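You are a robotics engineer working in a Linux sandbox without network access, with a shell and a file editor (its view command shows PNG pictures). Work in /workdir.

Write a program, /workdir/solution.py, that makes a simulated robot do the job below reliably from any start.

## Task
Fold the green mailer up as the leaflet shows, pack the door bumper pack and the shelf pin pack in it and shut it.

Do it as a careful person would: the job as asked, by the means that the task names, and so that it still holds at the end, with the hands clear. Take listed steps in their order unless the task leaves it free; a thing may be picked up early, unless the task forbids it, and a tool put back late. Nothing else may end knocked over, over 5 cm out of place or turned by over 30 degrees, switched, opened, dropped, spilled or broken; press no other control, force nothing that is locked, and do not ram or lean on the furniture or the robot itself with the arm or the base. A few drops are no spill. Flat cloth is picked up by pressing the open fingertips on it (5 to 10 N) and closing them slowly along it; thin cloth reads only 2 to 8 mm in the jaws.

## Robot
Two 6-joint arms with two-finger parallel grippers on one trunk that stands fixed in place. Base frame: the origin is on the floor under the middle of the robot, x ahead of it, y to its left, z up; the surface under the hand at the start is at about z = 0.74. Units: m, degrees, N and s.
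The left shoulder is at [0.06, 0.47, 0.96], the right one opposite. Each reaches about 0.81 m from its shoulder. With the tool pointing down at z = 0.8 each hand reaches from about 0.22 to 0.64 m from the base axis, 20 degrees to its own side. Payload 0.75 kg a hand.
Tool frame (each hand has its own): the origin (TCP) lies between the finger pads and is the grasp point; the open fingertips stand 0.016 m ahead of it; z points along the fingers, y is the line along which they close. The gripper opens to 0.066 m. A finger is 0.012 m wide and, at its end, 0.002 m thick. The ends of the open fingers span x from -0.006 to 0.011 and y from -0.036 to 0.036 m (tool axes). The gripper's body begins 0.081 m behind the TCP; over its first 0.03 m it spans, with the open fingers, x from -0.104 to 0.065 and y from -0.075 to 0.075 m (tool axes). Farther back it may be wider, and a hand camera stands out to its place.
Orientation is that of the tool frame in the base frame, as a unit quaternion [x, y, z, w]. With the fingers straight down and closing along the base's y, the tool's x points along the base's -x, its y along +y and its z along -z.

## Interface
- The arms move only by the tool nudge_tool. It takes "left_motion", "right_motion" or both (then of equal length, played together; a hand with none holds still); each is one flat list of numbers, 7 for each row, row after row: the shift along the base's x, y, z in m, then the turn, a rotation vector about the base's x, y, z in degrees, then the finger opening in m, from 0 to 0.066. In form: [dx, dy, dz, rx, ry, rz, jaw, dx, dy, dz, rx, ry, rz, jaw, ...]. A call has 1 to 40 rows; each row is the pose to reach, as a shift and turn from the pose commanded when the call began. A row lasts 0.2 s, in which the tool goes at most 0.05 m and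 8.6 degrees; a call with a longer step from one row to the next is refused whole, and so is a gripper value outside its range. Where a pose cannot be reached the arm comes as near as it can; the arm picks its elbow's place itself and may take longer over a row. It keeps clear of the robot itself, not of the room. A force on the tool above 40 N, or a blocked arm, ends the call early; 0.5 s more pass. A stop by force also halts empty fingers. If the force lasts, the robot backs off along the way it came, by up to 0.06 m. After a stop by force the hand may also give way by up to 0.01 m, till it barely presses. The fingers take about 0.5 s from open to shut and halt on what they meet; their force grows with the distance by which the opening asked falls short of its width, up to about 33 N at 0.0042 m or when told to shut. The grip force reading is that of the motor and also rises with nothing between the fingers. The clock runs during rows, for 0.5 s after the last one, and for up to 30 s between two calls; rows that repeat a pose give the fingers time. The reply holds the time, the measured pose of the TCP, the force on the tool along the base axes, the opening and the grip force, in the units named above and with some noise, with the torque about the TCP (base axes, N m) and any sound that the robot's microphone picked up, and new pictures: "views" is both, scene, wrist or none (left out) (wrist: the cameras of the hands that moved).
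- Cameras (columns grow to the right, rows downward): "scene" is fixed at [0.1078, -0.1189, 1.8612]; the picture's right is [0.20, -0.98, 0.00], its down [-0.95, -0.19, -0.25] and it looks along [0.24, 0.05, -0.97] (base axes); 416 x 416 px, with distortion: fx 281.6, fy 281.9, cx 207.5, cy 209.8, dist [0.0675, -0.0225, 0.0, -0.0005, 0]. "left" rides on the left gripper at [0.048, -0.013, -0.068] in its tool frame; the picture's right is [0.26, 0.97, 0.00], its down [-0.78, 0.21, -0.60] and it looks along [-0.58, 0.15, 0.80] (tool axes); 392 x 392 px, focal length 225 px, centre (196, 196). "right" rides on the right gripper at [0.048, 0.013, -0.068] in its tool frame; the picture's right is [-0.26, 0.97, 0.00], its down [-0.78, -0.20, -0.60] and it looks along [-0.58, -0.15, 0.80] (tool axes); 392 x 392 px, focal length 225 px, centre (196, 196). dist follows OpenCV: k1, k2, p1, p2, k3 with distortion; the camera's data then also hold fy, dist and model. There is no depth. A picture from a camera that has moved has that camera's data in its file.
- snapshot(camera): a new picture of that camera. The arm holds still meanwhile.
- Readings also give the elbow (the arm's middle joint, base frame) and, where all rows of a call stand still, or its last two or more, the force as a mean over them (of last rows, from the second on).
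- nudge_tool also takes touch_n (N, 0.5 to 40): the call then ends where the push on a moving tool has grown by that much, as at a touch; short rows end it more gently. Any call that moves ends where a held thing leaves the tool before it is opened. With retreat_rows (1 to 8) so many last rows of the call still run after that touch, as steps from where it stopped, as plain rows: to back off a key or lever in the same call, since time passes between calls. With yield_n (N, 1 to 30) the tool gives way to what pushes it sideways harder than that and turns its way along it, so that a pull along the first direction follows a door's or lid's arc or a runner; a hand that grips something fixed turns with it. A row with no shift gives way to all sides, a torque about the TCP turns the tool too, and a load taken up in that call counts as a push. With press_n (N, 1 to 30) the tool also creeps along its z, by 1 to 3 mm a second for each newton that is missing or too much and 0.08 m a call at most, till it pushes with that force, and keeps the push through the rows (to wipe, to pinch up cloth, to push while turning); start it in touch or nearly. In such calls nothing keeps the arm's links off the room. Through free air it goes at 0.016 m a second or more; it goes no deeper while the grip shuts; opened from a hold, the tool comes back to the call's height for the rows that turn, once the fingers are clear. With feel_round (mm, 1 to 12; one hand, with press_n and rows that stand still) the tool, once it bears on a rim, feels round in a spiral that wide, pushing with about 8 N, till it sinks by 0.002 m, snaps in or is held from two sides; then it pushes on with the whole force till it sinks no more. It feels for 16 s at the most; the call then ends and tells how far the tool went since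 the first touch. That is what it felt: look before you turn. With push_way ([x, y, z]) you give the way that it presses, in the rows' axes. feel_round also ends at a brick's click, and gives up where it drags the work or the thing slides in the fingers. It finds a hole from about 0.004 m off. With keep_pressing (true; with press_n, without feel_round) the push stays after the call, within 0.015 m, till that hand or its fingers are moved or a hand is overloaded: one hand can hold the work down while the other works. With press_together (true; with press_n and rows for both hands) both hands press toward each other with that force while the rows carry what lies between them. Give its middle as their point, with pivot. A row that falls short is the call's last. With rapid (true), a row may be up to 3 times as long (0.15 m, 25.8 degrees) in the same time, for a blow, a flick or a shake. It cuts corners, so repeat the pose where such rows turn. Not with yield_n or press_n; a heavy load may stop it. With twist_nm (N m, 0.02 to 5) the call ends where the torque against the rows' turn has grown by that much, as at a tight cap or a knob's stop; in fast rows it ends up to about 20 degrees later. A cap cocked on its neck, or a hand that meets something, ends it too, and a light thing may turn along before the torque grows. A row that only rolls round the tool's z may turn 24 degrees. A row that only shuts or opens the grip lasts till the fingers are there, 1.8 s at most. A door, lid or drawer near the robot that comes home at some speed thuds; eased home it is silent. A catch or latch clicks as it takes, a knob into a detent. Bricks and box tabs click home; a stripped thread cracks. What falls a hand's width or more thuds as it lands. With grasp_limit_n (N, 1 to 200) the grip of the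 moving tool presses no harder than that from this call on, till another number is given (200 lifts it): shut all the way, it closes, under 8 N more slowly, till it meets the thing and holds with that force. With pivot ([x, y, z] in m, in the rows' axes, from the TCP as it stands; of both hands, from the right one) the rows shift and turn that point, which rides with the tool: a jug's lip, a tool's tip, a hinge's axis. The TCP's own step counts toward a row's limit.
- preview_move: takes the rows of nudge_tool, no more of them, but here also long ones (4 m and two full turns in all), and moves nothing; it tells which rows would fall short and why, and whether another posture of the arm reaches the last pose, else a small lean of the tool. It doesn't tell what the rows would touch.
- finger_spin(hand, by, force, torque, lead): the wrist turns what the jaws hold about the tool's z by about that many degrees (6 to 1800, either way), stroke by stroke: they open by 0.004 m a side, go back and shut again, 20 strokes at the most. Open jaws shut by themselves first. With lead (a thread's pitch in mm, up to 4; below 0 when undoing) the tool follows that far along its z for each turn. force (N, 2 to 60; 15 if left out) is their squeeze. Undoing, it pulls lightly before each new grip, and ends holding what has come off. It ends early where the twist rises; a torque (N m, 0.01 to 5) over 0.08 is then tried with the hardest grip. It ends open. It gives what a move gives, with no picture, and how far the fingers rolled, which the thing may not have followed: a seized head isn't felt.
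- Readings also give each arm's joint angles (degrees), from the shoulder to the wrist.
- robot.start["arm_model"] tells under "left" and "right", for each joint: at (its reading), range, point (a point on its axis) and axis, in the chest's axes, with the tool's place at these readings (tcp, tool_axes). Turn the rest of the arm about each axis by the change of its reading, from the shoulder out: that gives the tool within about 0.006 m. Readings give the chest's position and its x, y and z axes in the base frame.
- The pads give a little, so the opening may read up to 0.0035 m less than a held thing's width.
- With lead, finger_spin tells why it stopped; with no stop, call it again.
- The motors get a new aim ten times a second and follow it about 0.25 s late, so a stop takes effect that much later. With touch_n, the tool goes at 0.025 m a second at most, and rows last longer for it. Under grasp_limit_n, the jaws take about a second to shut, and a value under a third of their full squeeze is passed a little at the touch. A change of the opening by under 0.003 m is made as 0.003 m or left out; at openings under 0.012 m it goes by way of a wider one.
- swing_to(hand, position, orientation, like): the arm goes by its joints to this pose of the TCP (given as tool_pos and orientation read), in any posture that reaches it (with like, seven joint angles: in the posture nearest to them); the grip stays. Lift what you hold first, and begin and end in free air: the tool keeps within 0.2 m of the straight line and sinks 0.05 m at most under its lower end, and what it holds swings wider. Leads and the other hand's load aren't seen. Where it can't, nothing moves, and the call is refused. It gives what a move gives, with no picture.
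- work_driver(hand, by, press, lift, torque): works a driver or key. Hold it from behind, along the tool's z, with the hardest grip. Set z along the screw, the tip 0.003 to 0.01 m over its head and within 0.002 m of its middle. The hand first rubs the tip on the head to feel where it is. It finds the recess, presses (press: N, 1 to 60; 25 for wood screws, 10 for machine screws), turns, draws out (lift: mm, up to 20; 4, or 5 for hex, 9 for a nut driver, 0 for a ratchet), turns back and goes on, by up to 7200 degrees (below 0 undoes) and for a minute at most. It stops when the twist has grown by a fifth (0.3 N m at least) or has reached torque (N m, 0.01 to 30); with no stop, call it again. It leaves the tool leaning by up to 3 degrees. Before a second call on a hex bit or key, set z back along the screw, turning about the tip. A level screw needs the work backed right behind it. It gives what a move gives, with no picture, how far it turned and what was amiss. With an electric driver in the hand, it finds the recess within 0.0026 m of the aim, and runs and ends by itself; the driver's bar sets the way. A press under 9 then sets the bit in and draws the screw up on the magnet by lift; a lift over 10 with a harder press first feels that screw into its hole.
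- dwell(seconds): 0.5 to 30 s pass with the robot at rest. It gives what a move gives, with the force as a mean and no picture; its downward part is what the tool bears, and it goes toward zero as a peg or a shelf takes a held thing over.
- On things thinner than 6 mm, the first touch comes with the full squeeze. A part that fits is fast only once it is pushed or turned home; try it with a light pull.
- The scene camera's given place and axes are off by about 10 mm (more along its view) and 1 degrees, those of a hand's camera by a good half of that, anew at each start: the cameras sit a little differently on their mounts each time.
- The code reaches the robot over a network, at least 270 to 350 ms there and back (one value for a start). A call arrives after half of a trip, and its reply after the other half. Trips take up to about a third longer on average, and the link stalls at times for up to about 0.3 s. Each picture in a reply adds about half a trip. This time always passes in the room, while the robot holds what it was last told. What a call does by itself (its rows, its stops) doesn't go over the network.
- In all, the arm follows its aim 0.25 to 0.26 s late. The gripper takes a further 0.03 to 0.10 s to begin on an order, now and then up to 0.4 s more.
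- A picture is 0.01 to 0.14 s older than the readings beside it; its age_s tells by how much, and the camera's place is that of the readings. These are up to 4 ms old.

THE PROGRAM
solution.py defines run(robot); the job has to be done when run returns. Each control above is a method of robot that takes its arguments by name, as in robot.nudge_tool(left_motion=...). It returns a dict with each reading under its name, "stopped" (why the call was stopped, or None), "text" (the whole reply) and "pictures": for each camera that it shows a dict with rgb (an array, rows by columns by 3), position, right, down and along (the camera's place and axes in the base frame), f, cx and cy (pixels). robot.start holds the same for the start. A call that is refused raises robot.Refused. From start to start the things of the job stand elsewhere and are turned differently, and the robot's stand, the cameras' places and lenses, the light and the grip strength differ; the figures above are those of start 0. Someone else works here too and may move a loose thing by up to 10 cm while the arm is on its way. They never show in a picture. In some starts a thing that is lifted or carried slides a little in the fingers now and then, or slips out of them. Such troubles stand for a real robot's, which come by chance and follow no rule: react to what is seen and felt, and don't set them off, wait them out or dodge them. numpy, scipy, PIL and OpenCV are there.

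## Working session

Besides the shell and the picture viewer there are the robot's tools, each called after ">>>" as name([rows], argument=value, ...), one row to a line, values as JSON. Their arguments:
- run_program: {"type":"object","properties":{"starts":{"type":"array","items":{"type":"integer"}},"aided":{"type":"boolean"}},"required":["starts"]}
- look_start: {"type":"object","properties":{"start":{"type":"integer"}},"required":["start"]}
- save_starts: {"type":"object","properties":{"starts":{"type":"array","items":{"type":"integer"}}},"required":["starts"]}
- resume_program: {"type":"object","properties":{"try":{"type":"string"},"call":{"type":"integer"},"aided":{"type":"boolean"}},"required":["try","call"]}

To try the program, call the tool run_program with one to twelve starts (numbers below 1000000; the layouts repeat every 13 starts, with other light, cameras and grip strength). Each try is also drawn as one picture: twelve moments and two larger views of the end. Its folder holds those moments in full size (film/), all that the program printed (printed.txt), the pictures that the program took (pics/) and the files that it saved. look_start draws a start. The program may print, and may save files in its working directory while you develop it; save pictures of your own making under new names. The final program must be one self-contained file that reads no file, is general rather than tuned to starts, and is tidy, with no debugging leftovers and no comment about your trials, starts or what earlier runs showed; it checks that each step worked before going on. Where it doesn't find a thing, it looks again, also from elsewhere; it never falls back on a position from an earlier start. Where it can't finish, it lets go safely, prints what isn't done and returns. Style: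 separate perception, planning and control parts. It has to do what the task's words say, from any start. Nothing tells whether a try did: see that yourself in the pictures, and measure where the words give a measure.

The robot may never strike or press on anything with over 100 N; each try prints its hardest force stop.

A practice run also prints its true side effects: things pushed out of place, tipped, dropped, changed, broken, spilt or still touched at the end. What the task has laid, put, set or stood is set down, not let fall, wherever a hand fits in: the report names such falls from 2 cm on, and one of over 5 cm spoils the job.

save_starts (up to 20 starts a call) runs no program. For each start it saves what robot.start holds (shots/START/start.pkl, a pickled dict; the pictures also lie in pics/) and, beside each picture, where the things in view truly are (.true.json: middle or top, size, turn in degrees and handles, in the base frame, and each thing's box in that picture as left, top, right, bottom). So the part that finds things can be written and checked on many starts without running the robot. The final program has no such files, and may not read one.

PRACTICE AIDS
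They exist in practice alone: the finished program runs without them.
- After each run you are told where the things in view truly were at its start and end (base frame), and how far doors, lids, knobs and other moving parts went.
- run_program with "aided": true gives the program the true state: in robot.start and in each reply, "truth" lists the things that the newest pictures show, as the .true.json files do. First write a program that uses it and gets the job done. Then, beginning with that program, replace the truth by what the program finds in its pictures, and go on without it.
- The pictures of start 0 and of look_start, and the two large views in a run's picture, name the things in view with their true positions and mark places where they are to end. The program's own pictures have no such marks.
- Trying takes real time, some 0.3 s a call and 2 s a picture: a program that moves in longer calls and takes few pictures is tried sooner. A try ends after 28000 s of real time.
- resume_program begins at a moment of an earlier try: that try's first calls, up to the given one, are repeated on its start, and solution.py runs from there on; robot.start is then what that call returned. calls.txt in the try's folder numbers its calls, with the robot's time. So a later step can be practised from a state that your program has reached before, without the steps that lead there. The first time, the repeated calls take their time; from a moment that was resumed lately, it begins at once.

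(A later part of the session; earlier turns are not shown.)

View /workdir/v/m.png

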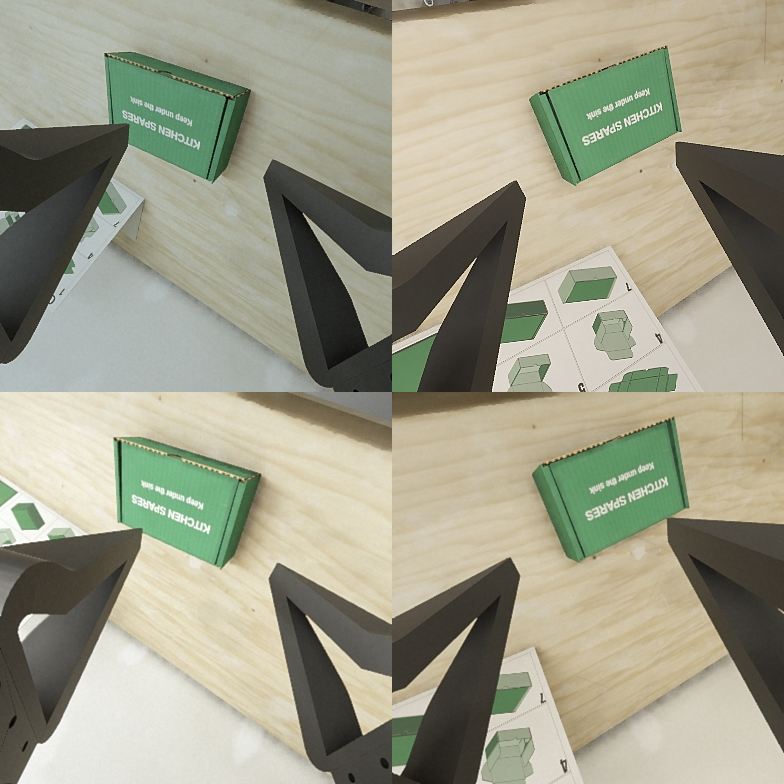

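```bash
cd /workdir; wc -l src/*.py
```

```text
   71 src/a_head.py
  102 src/b_arm.py
  161 src/c_mailer.py
  312 src/d_see.py
  357 src/e_plan.py
  230 src/f_ctl.py
  523 src/g_job.py
   12 src/h_run.py
 1768 total
```

```bash
cd /workdir; cat src/g_job.py src/h_run.py
```

```text
# ======================================================================= the job

class Job:
    """Goes through the leaflet's steps; each is done, looked at, and done again where it has not worked."""

    def __init__(self, robot):
        self.hands, self.mailer, self.packs = Hands(robot), None, dict.fromkeys(HANDS)
        self.unhidden, self.bent, self.clicks, self.laden = dict.fromkeys(HANDS, 1), {}, dict.fromkeys(HANDS, 0), None

    def steps(self):
        return [('find the mailer', self.survey), ('clear the packs away', self.park_packs),
                ('bring the blank within reach', self.place_blank), ('fold the front wall', self.front_wall),
                ('fold the back wall', self.back_wall), ('fold the ears in', self.ears),
                ('fold the outer side walls', self.outer_walls), ('lock the right side wall', lambda: self.side('right')),
                ('lock the left side wall', lambda: self.side('left')), ('fold the tuck flap', self.tuck),
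                ('fold the wings', self.wings), ('put the packs in', self.pack), ('shut the lid', self.shut)]

    def achieve(self, done, act, *parts, tries=4):
        """Acts and looks, at those parts above all, until it is done."""
        for _ in range(tries):
            if done():
                return
            try:
                act()
            except Trouble as trouble:
                print('Backing off, as', trouble)
                self.let_go()
            self.look(*parts)
        if not done():
            raise Trouble('it did not work in %d tries' % tries)

    def let_go(self):
        """Frees both hands; a pack is set down first."""
        hands = self.hands
        for hand in sorted(HANDS, key=lambda hand: hands[hand].push[2] < -15):
            laden = hand == self.laden
            hands.back_off(hand, 0 if laden or hands[hand].opening < 1 else OPEN, PACK_GRIP if laden else FULL_GRIP)
        if self.laden:
            self.set_aside(self.laden)

    # ------------------------------------------------------------------- looking

    def view(self, hand):
        view = self.hands.view(hand)
        view.clear *= self.unhidden[hand]
        return view

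    def views_from(self, goals):
        self.hands.travel(goals)
        return [self.view(hand) for hand in goals]

    def survey(self):
        """Looks at the flat blank from many sides, which also tells how arms and cameras truly stand."""
        hands = self.hands
        for height in (990, 1030, 960):
            views = self.views_from({hand: Goal(np.array([340, 40, height]) + 240 * outward(hand), DOWN, OPEN) for hand in HANDS})
            for poses in zip(*(SURVEY[hand] for hand in HANDS)):
                views += self.views_from({hand: Goal(*hands[hand].calibration.tip(np.radians(q))) for hand, q in zip(HANDS, poses)})
            self.unhidden = {hand: beside_fingers([view for view in views if view.hand == hand]) for hand in HANDS}
            for view in views:
                view.clear *= self.unhidden[view.hand]
            rough = find_blank(views, hands.calibrations())
            if rough is None:
                continue
            calibrations, self.mailer, self.scatter = calibrate(views[2:], rough)
            if (self.scatter > 8).sum() <= 2:
                for hand in HANDS:
                    hands[hand].calibration = calibrations[hand]
                    self.packs[hand] = find_pack(PACK_OF[hand], views, calibrations)
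                return self.look()
        raise Trouble('the flat blank is not to be made out')

    def look(self, *parts):
        """Both hands go up and see how the mailer lies; those parts may stand in any way."""
        calibrations, choices = self.hands.calibrations(), [shapes(part) for part in parts]
        lettering = 0.1 * (self.mailer['lid'] > 60)
        for distance, tolerated in ((360, 0.2), (385, 0.2), (420, 0.28), (360, 0.35)):
            views = self.views_from({hand: self.hands.reachable(hand, overviews(self.mailer, hand, distance)) for hand in HANDS})
            seen = track(views, calibrations, self.mailer, choices)
            if seen[1] > 0.2 + lettering:
                seen = min(seen, track(views, calibrations, search(views, calibrations, self.mailer), choices), key=lambda fit: fit[1])
            if seen[1] < tolerated + lettering:
                shift, self.mailer = self.mailer.away(seen[0].place), seen[0]
                if shift < 50:
                    return
            elif distance == 385:
                choices += [shapes(part) for part in ('back', 'front') if part not in parts and not self.mailer.fixed(part)]
        raise Trouble('the mailer is not to be made out')

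    def glance(self, hand, flap):
        """A look at a flap on the table, with that hand's camera from where it is."""
        mailer, misfit = track([self.view(hand)], self.hands.calibrations(), self.mailer,
                               [[{flap: angle} for angle in (0, 10, 20, 30)]], 3)
        if misfit > 0.4 or self.mailer.away(mailer.place) > 15:
            raise Trouble('the mailer is not where it was')
        self.mailer = mailer

    def seek_pack(self, hand):
        """Looks closely at the hand's pack: at its last place, wherever a camera glimpses it, or all over the table."""
        hands, name = self.hands, PACK_OF[hand]
        last = self.packs[hand].foot if self.packs[hand] else glimpse(name, [hands.scene()])
        for spot, distance in [(last, CLOSE)] * (last is not None) + [(spot, FAR) for spot in search_spots(hand)]:
            for _ in range(4):
                away = self.mailer.away(spot)
                views = self.views_from({hand: hands.reachable(hand, close_ups(hand, spot, FAR if away < 200 else distance))})
                pack = find_pack(name, views, hands.calibrations(), TABLE + CARD * (away < 90))
                if pack and distance == CLOSE and np.linalg.norm(pack.foot - spot) < 45:
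                    self.packs[hand] = pack
                    return pack
                spot, distance = pack.foot if pack else glimpse(name, views + [hands.scene()]), CLOSE
                if spot is None:
                    break
        raise Trouble('the %s is not to be seen' % name)

    # ------------------------------------------------------------------- the packs

    def pick_up(self, hand):
        """Takes the hand's pack by its long sides and lifts it a little."""
        hands = self.hands
        grasp = hands.reachable(hand, pack_grasps(self.seek_pack(hand), hand), 70)
        hands.approach({hand: grasp}, 70, 18)
        hands.move({hand: [grasp]}, 6, free=True)
        hands.move({hand: [Goal(jaw=0)] + [Goal()] * 5}, grasp_limit_n=PACK_GRIP)
        self.laden = hand
        self.check_hold(hand)
        hands.move({hand: [Goal(grasp.tip + 16 * Z)]}, 8)

    def check_hold(self, hand):
        if abs(self.hands[hand].opening + 1 - Pack.SIZES[PACK_OF[hand]][1]) > 5:
            self.laden = None
            raise Trouble('the %s is not between the fingers' % PACK_OF[hand])

    def put_down(self, hand, goal, play):
        """Lowers the pack to the goal, opens by `play` and goes up."""
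        hands = self.hands
        hands.move({hand: [goal.shifted(8 * Z)]}, 15, free=True)
        self.check_hold(hand)
        hands.move({hand: [goal, Goal(), Goal(jaw=min(hands[hand].opening + play, OPEN)), Goal(), Goal()]}, 3)
        self.laden = None
        hands.withdraw([hand], 115 * Z, grasp_limit_n=FULL_GRIP)

    def set_aside(self, hand):
        """Takes the pack to its place at the side of the table."""
        hands, goal = self.hands, Goal(np.r_[PARKING[hand], TABLE + GRASP_HEIGHT], leaning(X, GRASP_LEAN, -X))
        hands.travel({hand: goal.shifted((hands[hand].aimed()[0] - goal.tip) * Z)})
        self.put_down(hand, goal, 20)
        self.packs[hand] = Pack(PACK_OF[hand], *PARKING[hand], 0)

    def park_packs(self):
        """Makes room for the blank's side flaps and for the hands."""
        for hand in HANDS:
            def clear():
                pack = self.packs[hand] or self.seek_pack(hand)
                return ((pack.corners()[:, :2] - PARKING[hand]) @ outward(hand)[:2]).min() > -65

            def park():
                self.pick_up(hand)
                self.set_aside(hand)
            self.achieve(clear, park, tries=6)

    def pack(self):
        hands = self.hands
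        for hand in HANDS:
            def packed():
                pack = find_pack(PACK_OF[hand], [self.view(side) for side in HANDS], hands.calibrations(), TABLE + CARD)
                if pack and self.mailer.away(pack.foot) < 100:
                    self.packs[hand] = pack
                return pack is not None and in_box(self.mailer, pack)

            def put_in():
                self.bring_to(PACKING_PLACE, 15)
                self.pick_up(hand)
                place, tip = pack_place(self.mailer, hand), hands[hand].aimed()[0]
                if self.mailer.away(tip) > 100:
                    beside, *over = pack_route(self.mailer, hand)
                    hands.travel({hand: beside})
                    self.check_hold(hand)
                    hands.move({hand: over}, 20, free=True)
                self.put_down(hand, place, 9)
            self.achieve(packed, put_in, tries=6)

    # ------------------------------------------------------------------- moving the mailer

    def bring_to(self, place, slack):
        """Sees to it that the mailer lies within `slack` of that place."""
        move = self.drag if self.mailer['front'] < 60 else self.carry
        self.achieve(lambda: self.mailer.off(place) < slack, lambda: move(place), tries=6)

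    def drag(self, place):
        """Slides the flat blank under two fingertips."""
        hands, route = self.hands, drag_route(self.mailer, place)
        ways = {hand: hands.reachable(hand, drag_ways(route, hand), 100) for hand in HANDS}
        hands.press({hand: way[0] for hand, way in ways.items()}, DRAG_FORCE)
        self.mailer = self.mailer.placed(*place)
        hands.move(ways, 12)
        hands.move({hand: [way[-1].shifted(-0.7 * hands[hand].miss() * (1, 1, 0))] for hand, way in ways.items()})
        hands.withdraw(HANDS, 100 * Z)

    def carry(self, place):
        """Takes the mailer by its front wall, which is lifted a little."""
        hands, mailer = self.hands, self.mailer
        hand = 'left' if mailer.y + place[1] > -20 else 'right'
        hands.approach({hand: wall_pinch(mailer, hand, 30)}, 80, 0)
        hands.move({hand: [Goal(jaw=0)] + [Goal()] * 3})
        self.check_pinch(hand)
        offset = (hands[hand].now()[0] - wall_pinch(mailer, hand).tip) * (0, 0, 1)
        self.mailer = mailer.placed(*place)
        hands.move({hand: [wall_pinch(mailer, hand).shifted(offset + 5 * Z), wall_pinch(self.mailer, hand).shifted(offset + 5 * Z)]}, 12, free=True)
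        hands.move({hand: [wall_pinch(self.mailer, hand).shifted(offset + Z), Goal(), Goal(jaw=24), Goal(), Goal()]})
        hands.withdraw([hand], 90 * Z)

    def place_blank(self):
        self.bring_to(WALL_PLACE, 14)

    # ------------------------------------------------------------------- folding

    def hold(self, hand, pose, above=100.0):
        self.hands.press({hand: holding(self.mailer, *pose)}, HOLD_FORCE, above)

    def check_pinch(self, hand):
        if not 0.8 < self.hands[hand].opening < 6:
            raise Trouble('the card is not between the fingers')

    def top(self, name):
        return overfold(name, self.bent.get(name), self.mailer[name])

    def scoop(self, hand, holder, *flap):
        """With the other hand holding the card in line, raises a flap's edge off the table."""
        hands = self.hands
        self.hold(OTHER[hand], holder)
        hands.approach({hand: Scoop(self.mailer, *flap).start()}, 90, 20)
        for _ in range(6):
            self.glance(hand, flap[0])
            scoop = Scoop(self.mailer, *flap)
            if scoop.gap > 7:
                return scoop
            hands.move({hand: [scoop.start().shifted(5 * Z)]}, 7, free=True)
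            hands.move({hand: [scoop.start(), Goal(push=-3 * Z), Goal()]}, 2)
            hands.move({hand: scoop.engage(), OTHER[hand]: [Goal(push=6 * scoop.flap.out - HOLD_FORCE * Z)]}, 1.5)
            hands.move({hand: scoop.lift()}, 14)
            hands.move({OTHER[hand]: [Goal(push=-HOLD_FORCE * Z)]})
        raise Trouble('the %s does not come off the table' % flap[0])

    def front_wall(self):
        self.achieve(lambda: self.mailer['front'] > 80, self.raise_front, 'front', 'left front ear', 'right front ear')

    def raise_front(self):
        hands, top, angle = self.hands, self.top('front'), self.mailer['front']
        self.bring_to(WALL_PLACE, 16)
        flap = ('front', 30, self.mailer.right)
        if angle < 35:
            scoop = self.scoop('right', FRONT_HOLD, *flap)
            way = scoop.under(SCOOP_LEAN) + scoop.overfolding(10, top)
        else:
            self.hold('left', FRONT_HOLD)
            scoop = Scoop(self.mailer, *flap)
            way = scoop.overfolding(angle - 15, top)
            hands.approach({'right': Goal(way[0].tip, way[0].axes, way[0].jaw)}, 90)
        hands.move({'right': way}, 7)
        hands.insist('right')
        hands.dwell(5)
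        self.bent['front'] = top
        self.note('held', 'right')
        back = scoop.overfolding(70, top)
        hands.move({'right': [Goal(back[-4].tip), Goal(back[0].tip, push=0 * Z), Goal(back[0].tip + 12 * scoop.flap.out)]}, 10)
        hands.withdraw(HANDS, 80 * Z)
        self.mailer = self.mailer.folded({'front': 88, 'left front ear': -26, 'right front ear': -26})

    def back_wall(self):
        self.achieve(lambda: self.mailer['back'] > 73 and self.mailer['lid'] < -20, self.raise_back,
                     'back', 'left back ear', 'right back ear')

    def take_wing(self, top):
        """Gets the left wing between the fingers and the other hand on the base. Gives the stages of the way up."""
        hands = self.hands
        if self.mailer['back'] < 7:
            scoop = self.scoop('left', LID_HOLD, 'left wing', 198, -self.mailer.back)
            stages = crank_stages(0, top)
            hands.move({'left': scoop.under(40) + [scoop.bending(scoop.flap.bent(8), 20, 14, 45)] + wing_entry(self.mailer, 'left', stages[0])}, 6)
            hands.withdraw(['right'], 30 * Z)
            self.hold('right', CRANK_HOLD, 75)
        else:
            self.hold('right', CRANK_HOLD)
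            stages = crank_stages(self.mailer['back'], top)
            stages[0][1] = self.mailer['lid']
            way = under_wing(self.mailer, 'left', stages[0])
            hands.approach({'left': way[0]}, 90, 0)
            hands.move({'left': way + wing_entry(self.mailer, 'left', stages[0])}, 6)
        self.check_pinch('left')
        return stages

    def raise_back(self):
        """The lid, held by its wing, cranks the back wall up and over while it stays leaning back itself."""
        hands, top = self.hands, self.top('back')
        self.bring_to(LID_PLACE, 10)
        stages, mailer = self.take_wing(top), self.mailer
        hands.move({'left': [crank(mailer, 'left', *stage) for stage in stages[1:] if stage[0] <= 120]}, 8)
        self.check_pinch('left')
        hands.withdraw(['right'], mailer.way(30, -20, 110))
        self.hold('right', FLAP_HOLD)
        hands.move({'left': [crank(mailer, 'left', *stage) for stage in stages if stage[0] > 120]}, 8)
        hands.dwell(3)
        hands.insist('left', 1)
        hands.dwell(4)
        self.check_pinch('left')
        self.bent['back'] = top
        self.note('held', 'left', HANDS)
        rest = (88, -38, 0, 20)
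        hands.move({'left': [wing_pinch(mailer, 'left', *stage, push=share * hands['left'].push) for *stage, share in
                             between([(*stages[-1], 1), (125, -51, 0, 24, 0.6), (*rest, 0)], 7)]}, 10)
        hands.move({'left': [Goal(jaw=40), Goal(), Goal(), wing_pinch(mailer, 'left', *rest, depth=85)]}, 15)
        hands.withdraw(HANDS, 80 * Z)
        self.mailer = mailer.folded({'back': 86, 'lid': -37, 'left wing': 5, 'left back ear': -25, 'right back ear': -25})

    def ears(self):
        for hand in HANDS:
            names = ['%s %s ear' % (hand, wall) for wall in ('back', 'front')]
            left_open = lambda: [name for name in names if self.mailer[name] < 85.5 and self.top(name) > self.bent.get(name, 0) + 2
                                 or self.mailer[name] < 78]
            self.achieve(lambda: not left_open(), lambda: self.push_ears(hand, left_open()), *names)

    def push_ears(self, hand, names):
        hands = self.hands
        self.bring_to(BOX_PLACE, 9)
        self.hold(OTHER[hand], ASIDE[OTHER[hand]])
        for name in names:
            wall, top = name.split()[1], self.top(name)
            way = ear_way(self.mailer, hand, wall, top)
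            hands.approach({hand: way[0]}, 90)
            hands.move({hand: way}, 9)
            hands.dwell(6)
            self.bent[name] = top
            hands.move({hand: [ear_push(self.mailer, hand, wall, *row) for row in between([(top, 1), (88, 0), (60, 0)], 4)]}, 15)
            hands.withdraw([hand], self.mailer.way(SIDE[hand] * 20, 0, 70))
            self.mailer = self.mailer.folded({name: 90})
        hands.withdraw([OTHER[hand]], 90 * Z)

    def outer_walls(self):
        for hand in HANDS:
            self.achieve(lambda: self.mailer[hand + ' outer'] > 30, lambda: self.raise_side(hand), hand + ' side')

    def raise_side(self, hand):
        hands = self.hands
        self.bring_to(BOX_PLACE, 15)
        scoop = self.scoop(hand, LOCK_HOLD[OTHER[hand]], hand + ' inner', 8, -self.mailer.back)
        way = [scoop.bending(side_folded(self.mailer, hand, outer, over).frame(hand + ' inner'), over / 2, depth, lean)
               for outer, over, depth, lean in between(SIDE_RISE, 5)]
        hands.move({hand: scoop.under(36) + way}, 9)
        hands.dwell(3)
        hands.move({hand: [Goal(way[-4].tip), Goal(way[11].tip, push=0 * Z), Goal(way[10].tip + 25 * scoop.flap.out)]}, 15)
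        hands.withdraw(HANDS, 100 * Z)
        self.mailer = side_folded(self.mailer, hand, 46, 16)

    def side(self, hand):
        """The inner wall's tabs click into the base; without a click, a wall that stays down after all tries must do."""
        try:
            self.achieve(lambda: self.mailer.locked(hand) and self.clicks[hand] >= 2, lambda: self.lock_side(hand), hand + ' side')
        except Trouble:
            if not self.mailer.locked(hand):
                raise
            print('The %s inner wall is down, but only %d of its 2 tabs clicked.' % (hand, self.clicks[hand]))

    def press_ear(self, hand, wall):
        """Bears on an ear's top edge, so that its wall stands upright."""
        self.hands.approach({hand: ear_press(self.mailer, hand, wall, 0, 0)}, 80, 5)
        self.hands.move({hand: [ear_press(self.mailer, hand, wall, *row) for row in between([(0, 0), (0, 3), (1, 6)], 6)]}, 4)

    def straighten(self, hand):
        """Front and back wall sag outward, and their ears then stand too high for the side wall to go over them."""
        ears = [(side, wall) for wall in ('front', 'back') for side in HANDS
                if self.mailer['%s %s ear' % (side, wall)] > 96 and self.mailer.over(side) < 55
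                or side != hand and self.mailer[wall] < (88 if wall == 'front' else 82)]
        for side, wall in ears:
            name = '%s %s ear' % (side, wall)
            self.press_ear(side, wall)
            self.hands.dwell(6)
            self.hands.withdraw([side], 110 * Z)
            self.mailer = self.mailer.folded({wall: 90, name: min(self.mailer[name], 91)})
        if ears:
            self.look()

    def lock_side(self, hand):
        hands, holder = self.hands, OTHER[hand]
        self.bring_to(BOX_PLACE, 15)
        if not self.mailer.locked(holder):
            self.straighten(hand)
        mailer, way = self.mailer, side_way(self.mailer, hand)
        self.hold(holder, LOCK_HOLD[holder])
        hands.approach({hand: Goal(way[0].tip, way[0].axes, way[0].jaw)}, 70, 8)
        hands.move({hand: way}, 8)
        self.note('over', hand, HANDS)
        hands.withdraw([holder], 90 * Z)
        before = hands.clicks - self.clicks[hand] * mailer.locked(hand)
        if not mailer.locked(holder):
            self.mailer = mailer.folded({'back': max(mailer['back'] - 2, 80)})
        self.press_ear(holder, 'back')
        self.squeeze(hand, way[-1])
        self.seat(hand, before + 2)
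        self.clicks[hand] = hands.clicks - before
        hands.move({hand: [Goal(axes=wall_grip(mailer, hand, 0).axes, push=0 * Z)]
                    + [Goal(jaw=jaw) for jaw in (20, 40, OPEN, OPEN, OPEN)]}, grasp_limit_n=FULL_GRIP)
        hands.withdraw(HANDS, 100 * Z)
        self.mailer = mailer.folded({hand + ' outer': 90, hand + ' top': 81, hand + ' inner': 99, 'front': 90.5, 'back': 89})

    def squeeze(self, hand, start):
        """Shuts the fingers on the doubled side wall, till its tabs stand over their slots."""
        hands = self.hands
        for lean in (7, 10, 13):
            hands.move({hand: side_squeeze(self.mailer, hand, start, hands[hand].now()[0][2] + 1, lean)}, 8)
            self.note('shut', hand, HANDS)
            if 6 < hands[hand].opening < 11:
                return
            hands.move({hand: [start, Goal(), Goal()]}, 8)
        raise Trouble('the %s inner wall does not lie against the outer one' % hand)

    def seat(self, hand, clicks):
        """Bears down and rocks the wall, so that the inner finger works the tabs into their slots."""
        hands = self.hands
        hands.move({hand: [Goal(push=-SEAT_FORCE * Z)] + [Goal()] * 3}, grasp_limit_n=SEAT_GRIP)
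        for lean in (-5, 5) * 6:
            spot = np.r_[hands[hand].aimed()[0][:2], hands[hand].now()[0][2]]
            if hands.clicks >= clicks or spot[2] < TABLE + 7:
                return
            hands.move({hand: [Goal(spot, wall_grip(self.mailer, hand, share * lean).axes) for share in np.linspace(-0.8, 1, 8)]
                        + [Goal()] * 2})
            self.note('rock %d' % lean, hand)

    def tuck(self):
        self.achieve(lambda: self.mailer['tuck'] > 60, self.bend_tuck, 'lid')

    def bend_tuck(self):
        self.bring_to(BOX_PLACE, 15)
        self.hold('right', LOCK_HOLD['right'])
        lid, top = self.mailer['lid'], self.top('tuck')
        self.lead_tuck([(lid, top)], (lid, 0.59 * top), 44)
        self.bent['tuck'] = top

    def lead_tuck(self, stages, rest, jaw):
        """Takes the tuck flap from the side, leads lid and flap through those angles, and lets go where they will rest."""
        hands, mailer = self.hands, self.mailer
        start = mailer['lid'], mailer['tuck']
        hands.approach({'left': tuck_pinch(mailer, *start, -20, jaw)}, 70, 0)
        hands.move({'left': [tuck_pinch(mailer, *start), Goal(jaw=0)] + [Goal()] * 4}, 10)
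        self.check_pinch('left')
        hands.move({'left': [tuck_pinch(mailer, *row) for row in between([start, *stages], 26)]}, 8)
        hands.dwell(6)
        self.note('held', 'left', HANDS)
        hands.move({'left': [tuck_pinch(mailer, *row) for row in between([stages[-1], rest], 3)]
                    + [Goal(jaw=24), Goal(), Goal(), tuck_pinch(mailer, *rest, -75)]}, 15)
        hands.withdraw(HANDS, 90 * Z)
        self.mailer = mailer.folded({'lid': rest[0], 'tuck': rest[1]})

    def wings(self):
        names = {hand: hand + ' wing' for hand in HANDS}
        open_wings = lambda: [hand for hand, name in names.items() if self.mailer[name] < (84 if self.bent.get(name, 0) < 170 else 72)]
        self.achieve(lambda: not open_wings(), lambda: self.bend_wing(open_wings()[0]), *names.values(), tries=7)

    def bend_wing(self, hand):
        hands, name = self.hands, hand + ' wing'
        self.bring_to(BOX_PLACE, 15)
        self.hold(OTHER[hand], WING_HOLD[OTHER[hand]])
        mailer, top = self.mailer, self.top(name)
        way, way_back = wing_ways(mailer, hand, top)
        hands.approach({hand: way[0].shifted(35 * SIDE[hand] * mailer.right)}, 80, 0)
        hands.move({hand: way}, 8)
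        if top > 168:
            hands.move({hand: [Goal(way[-1].tip - 4 * mailer.frame('lid').normal, jaw=0, push=0 * Z)] + [Goal()] * 7}, 8, grasp_limit_n=CARD_GRIP)
        hands.dwell(6)
        self.bent[name] = top
        self.note('held', hand)
        hands.move({hand: way_back}, 10, grasp_limit_n=FULL_GRIP)
        hands.withdraw([hand], 75 * SIDE[hand] * mailer.right)
        hands.withdraw(HANDS, 90 * Z)
        self.mailer = mailer.folded({name: 88})

    def shut(self):
        def is_shut():
            if self.mailer['lid'] > 85:
                self.hands.dwell(10)
                self.look('lid')
            return self.mailer['lid'] > 85

        def go_on():
            lid = self.mailer['lid']
            (self.close_lid if lid < 5 else self.reopen if lid < 68 else self.press_lid)()
        self.achieve(is_shut, go_on, 'lid', tries=7)

    def close_lid(self):
        """The hand tips the lid forward, pinches the tuck flap in behind the front wall and presses the lid home."""
        hands = self.hands
        self.bring_to(PACKING_PLACE, 20)
        mailer = self.mailer
        start, upright = (mailer['lid'] - 3, mailer['tuck'], 12), (10, mailer['tuck'], 3)
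        hands.press({'right': wall_press(mailer)}, 10)
        first = corner_grip(mailer, *start, 20)
        hands.approach({'left': first.shifted(-70 * mailer.right)}, 50, 0)
        hands.move({'left': [first] + [corner_grip(mailer, *row) for row in between([start, upright], 8)] + [Goal(push=-6 * Z)]}, 8)
        hands.withdraw(['right'], mailer.way(110, -10, 70))
        hands.travel({'right': viewing('right', mailer.at(40, 0, 80), mailer.way(1, -0.1, 0.9), 230)})
        self.note('lid', 'left', ['right'])
        hands.move({'left': tucking_way(mailer)}, 12, grasp_limit_n=CARD_GRIP)
        self.note('lid', 'left', ['right'])
        hands.move({'left': [corner_grip(mailer, *row) for row in between([(70, 128, 0), (72, 112, 25)], 8)]}, 8, grasp_limit_n=FULL_GRIP)
        self.press_home(74)

    def press_lid(self):
        """For a lid whose tuck flap is in the box, but not all the way."""
        self.hands.approach({'left': lid_press(self.mailer, self.mailer['lid'])}, 70)
        self.press_home(self.mailer['lid'])

    def press_home(self, lid):
        hands = self.hands
        hands.move({'left': [lid_press(self.mailer, angle) for angle in np.r_[lid:90:2, 90]] + [Goal(push=-12 * Z)]}, 8)
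        hands.dwell(6)
        self.note('lid', 'left', ['right'])
        hands.withdraw(['left'], 90 * Z)
        self.mailer = self.mailer.folded({'lid': 90, 'tuck': 90})

    def reopen(self):
        """A lid that has sprung half open is bent back, since the pinch on its crease needs it to push against the hand."""
        self.hands.press({'right': side_press(self.mailer)}, 15, 70)
        self.lead_tuck([(-48, 90)], (-26, 68), 30)

def run(robot):
    job = Job(robot)
    steps = job.steps()
    for number, (_, step) in enumerate(steps):
        try:
            step()
        except Trouble as trouble:
            with suppress(Trouble):
                job.let_go()
            print('Stopped, as %s. Not done: %s.' % (trouble, '; '.join(name for name, _ in steps[number:])))
            return
    print('The mailer is folded, packed and shut.')
```

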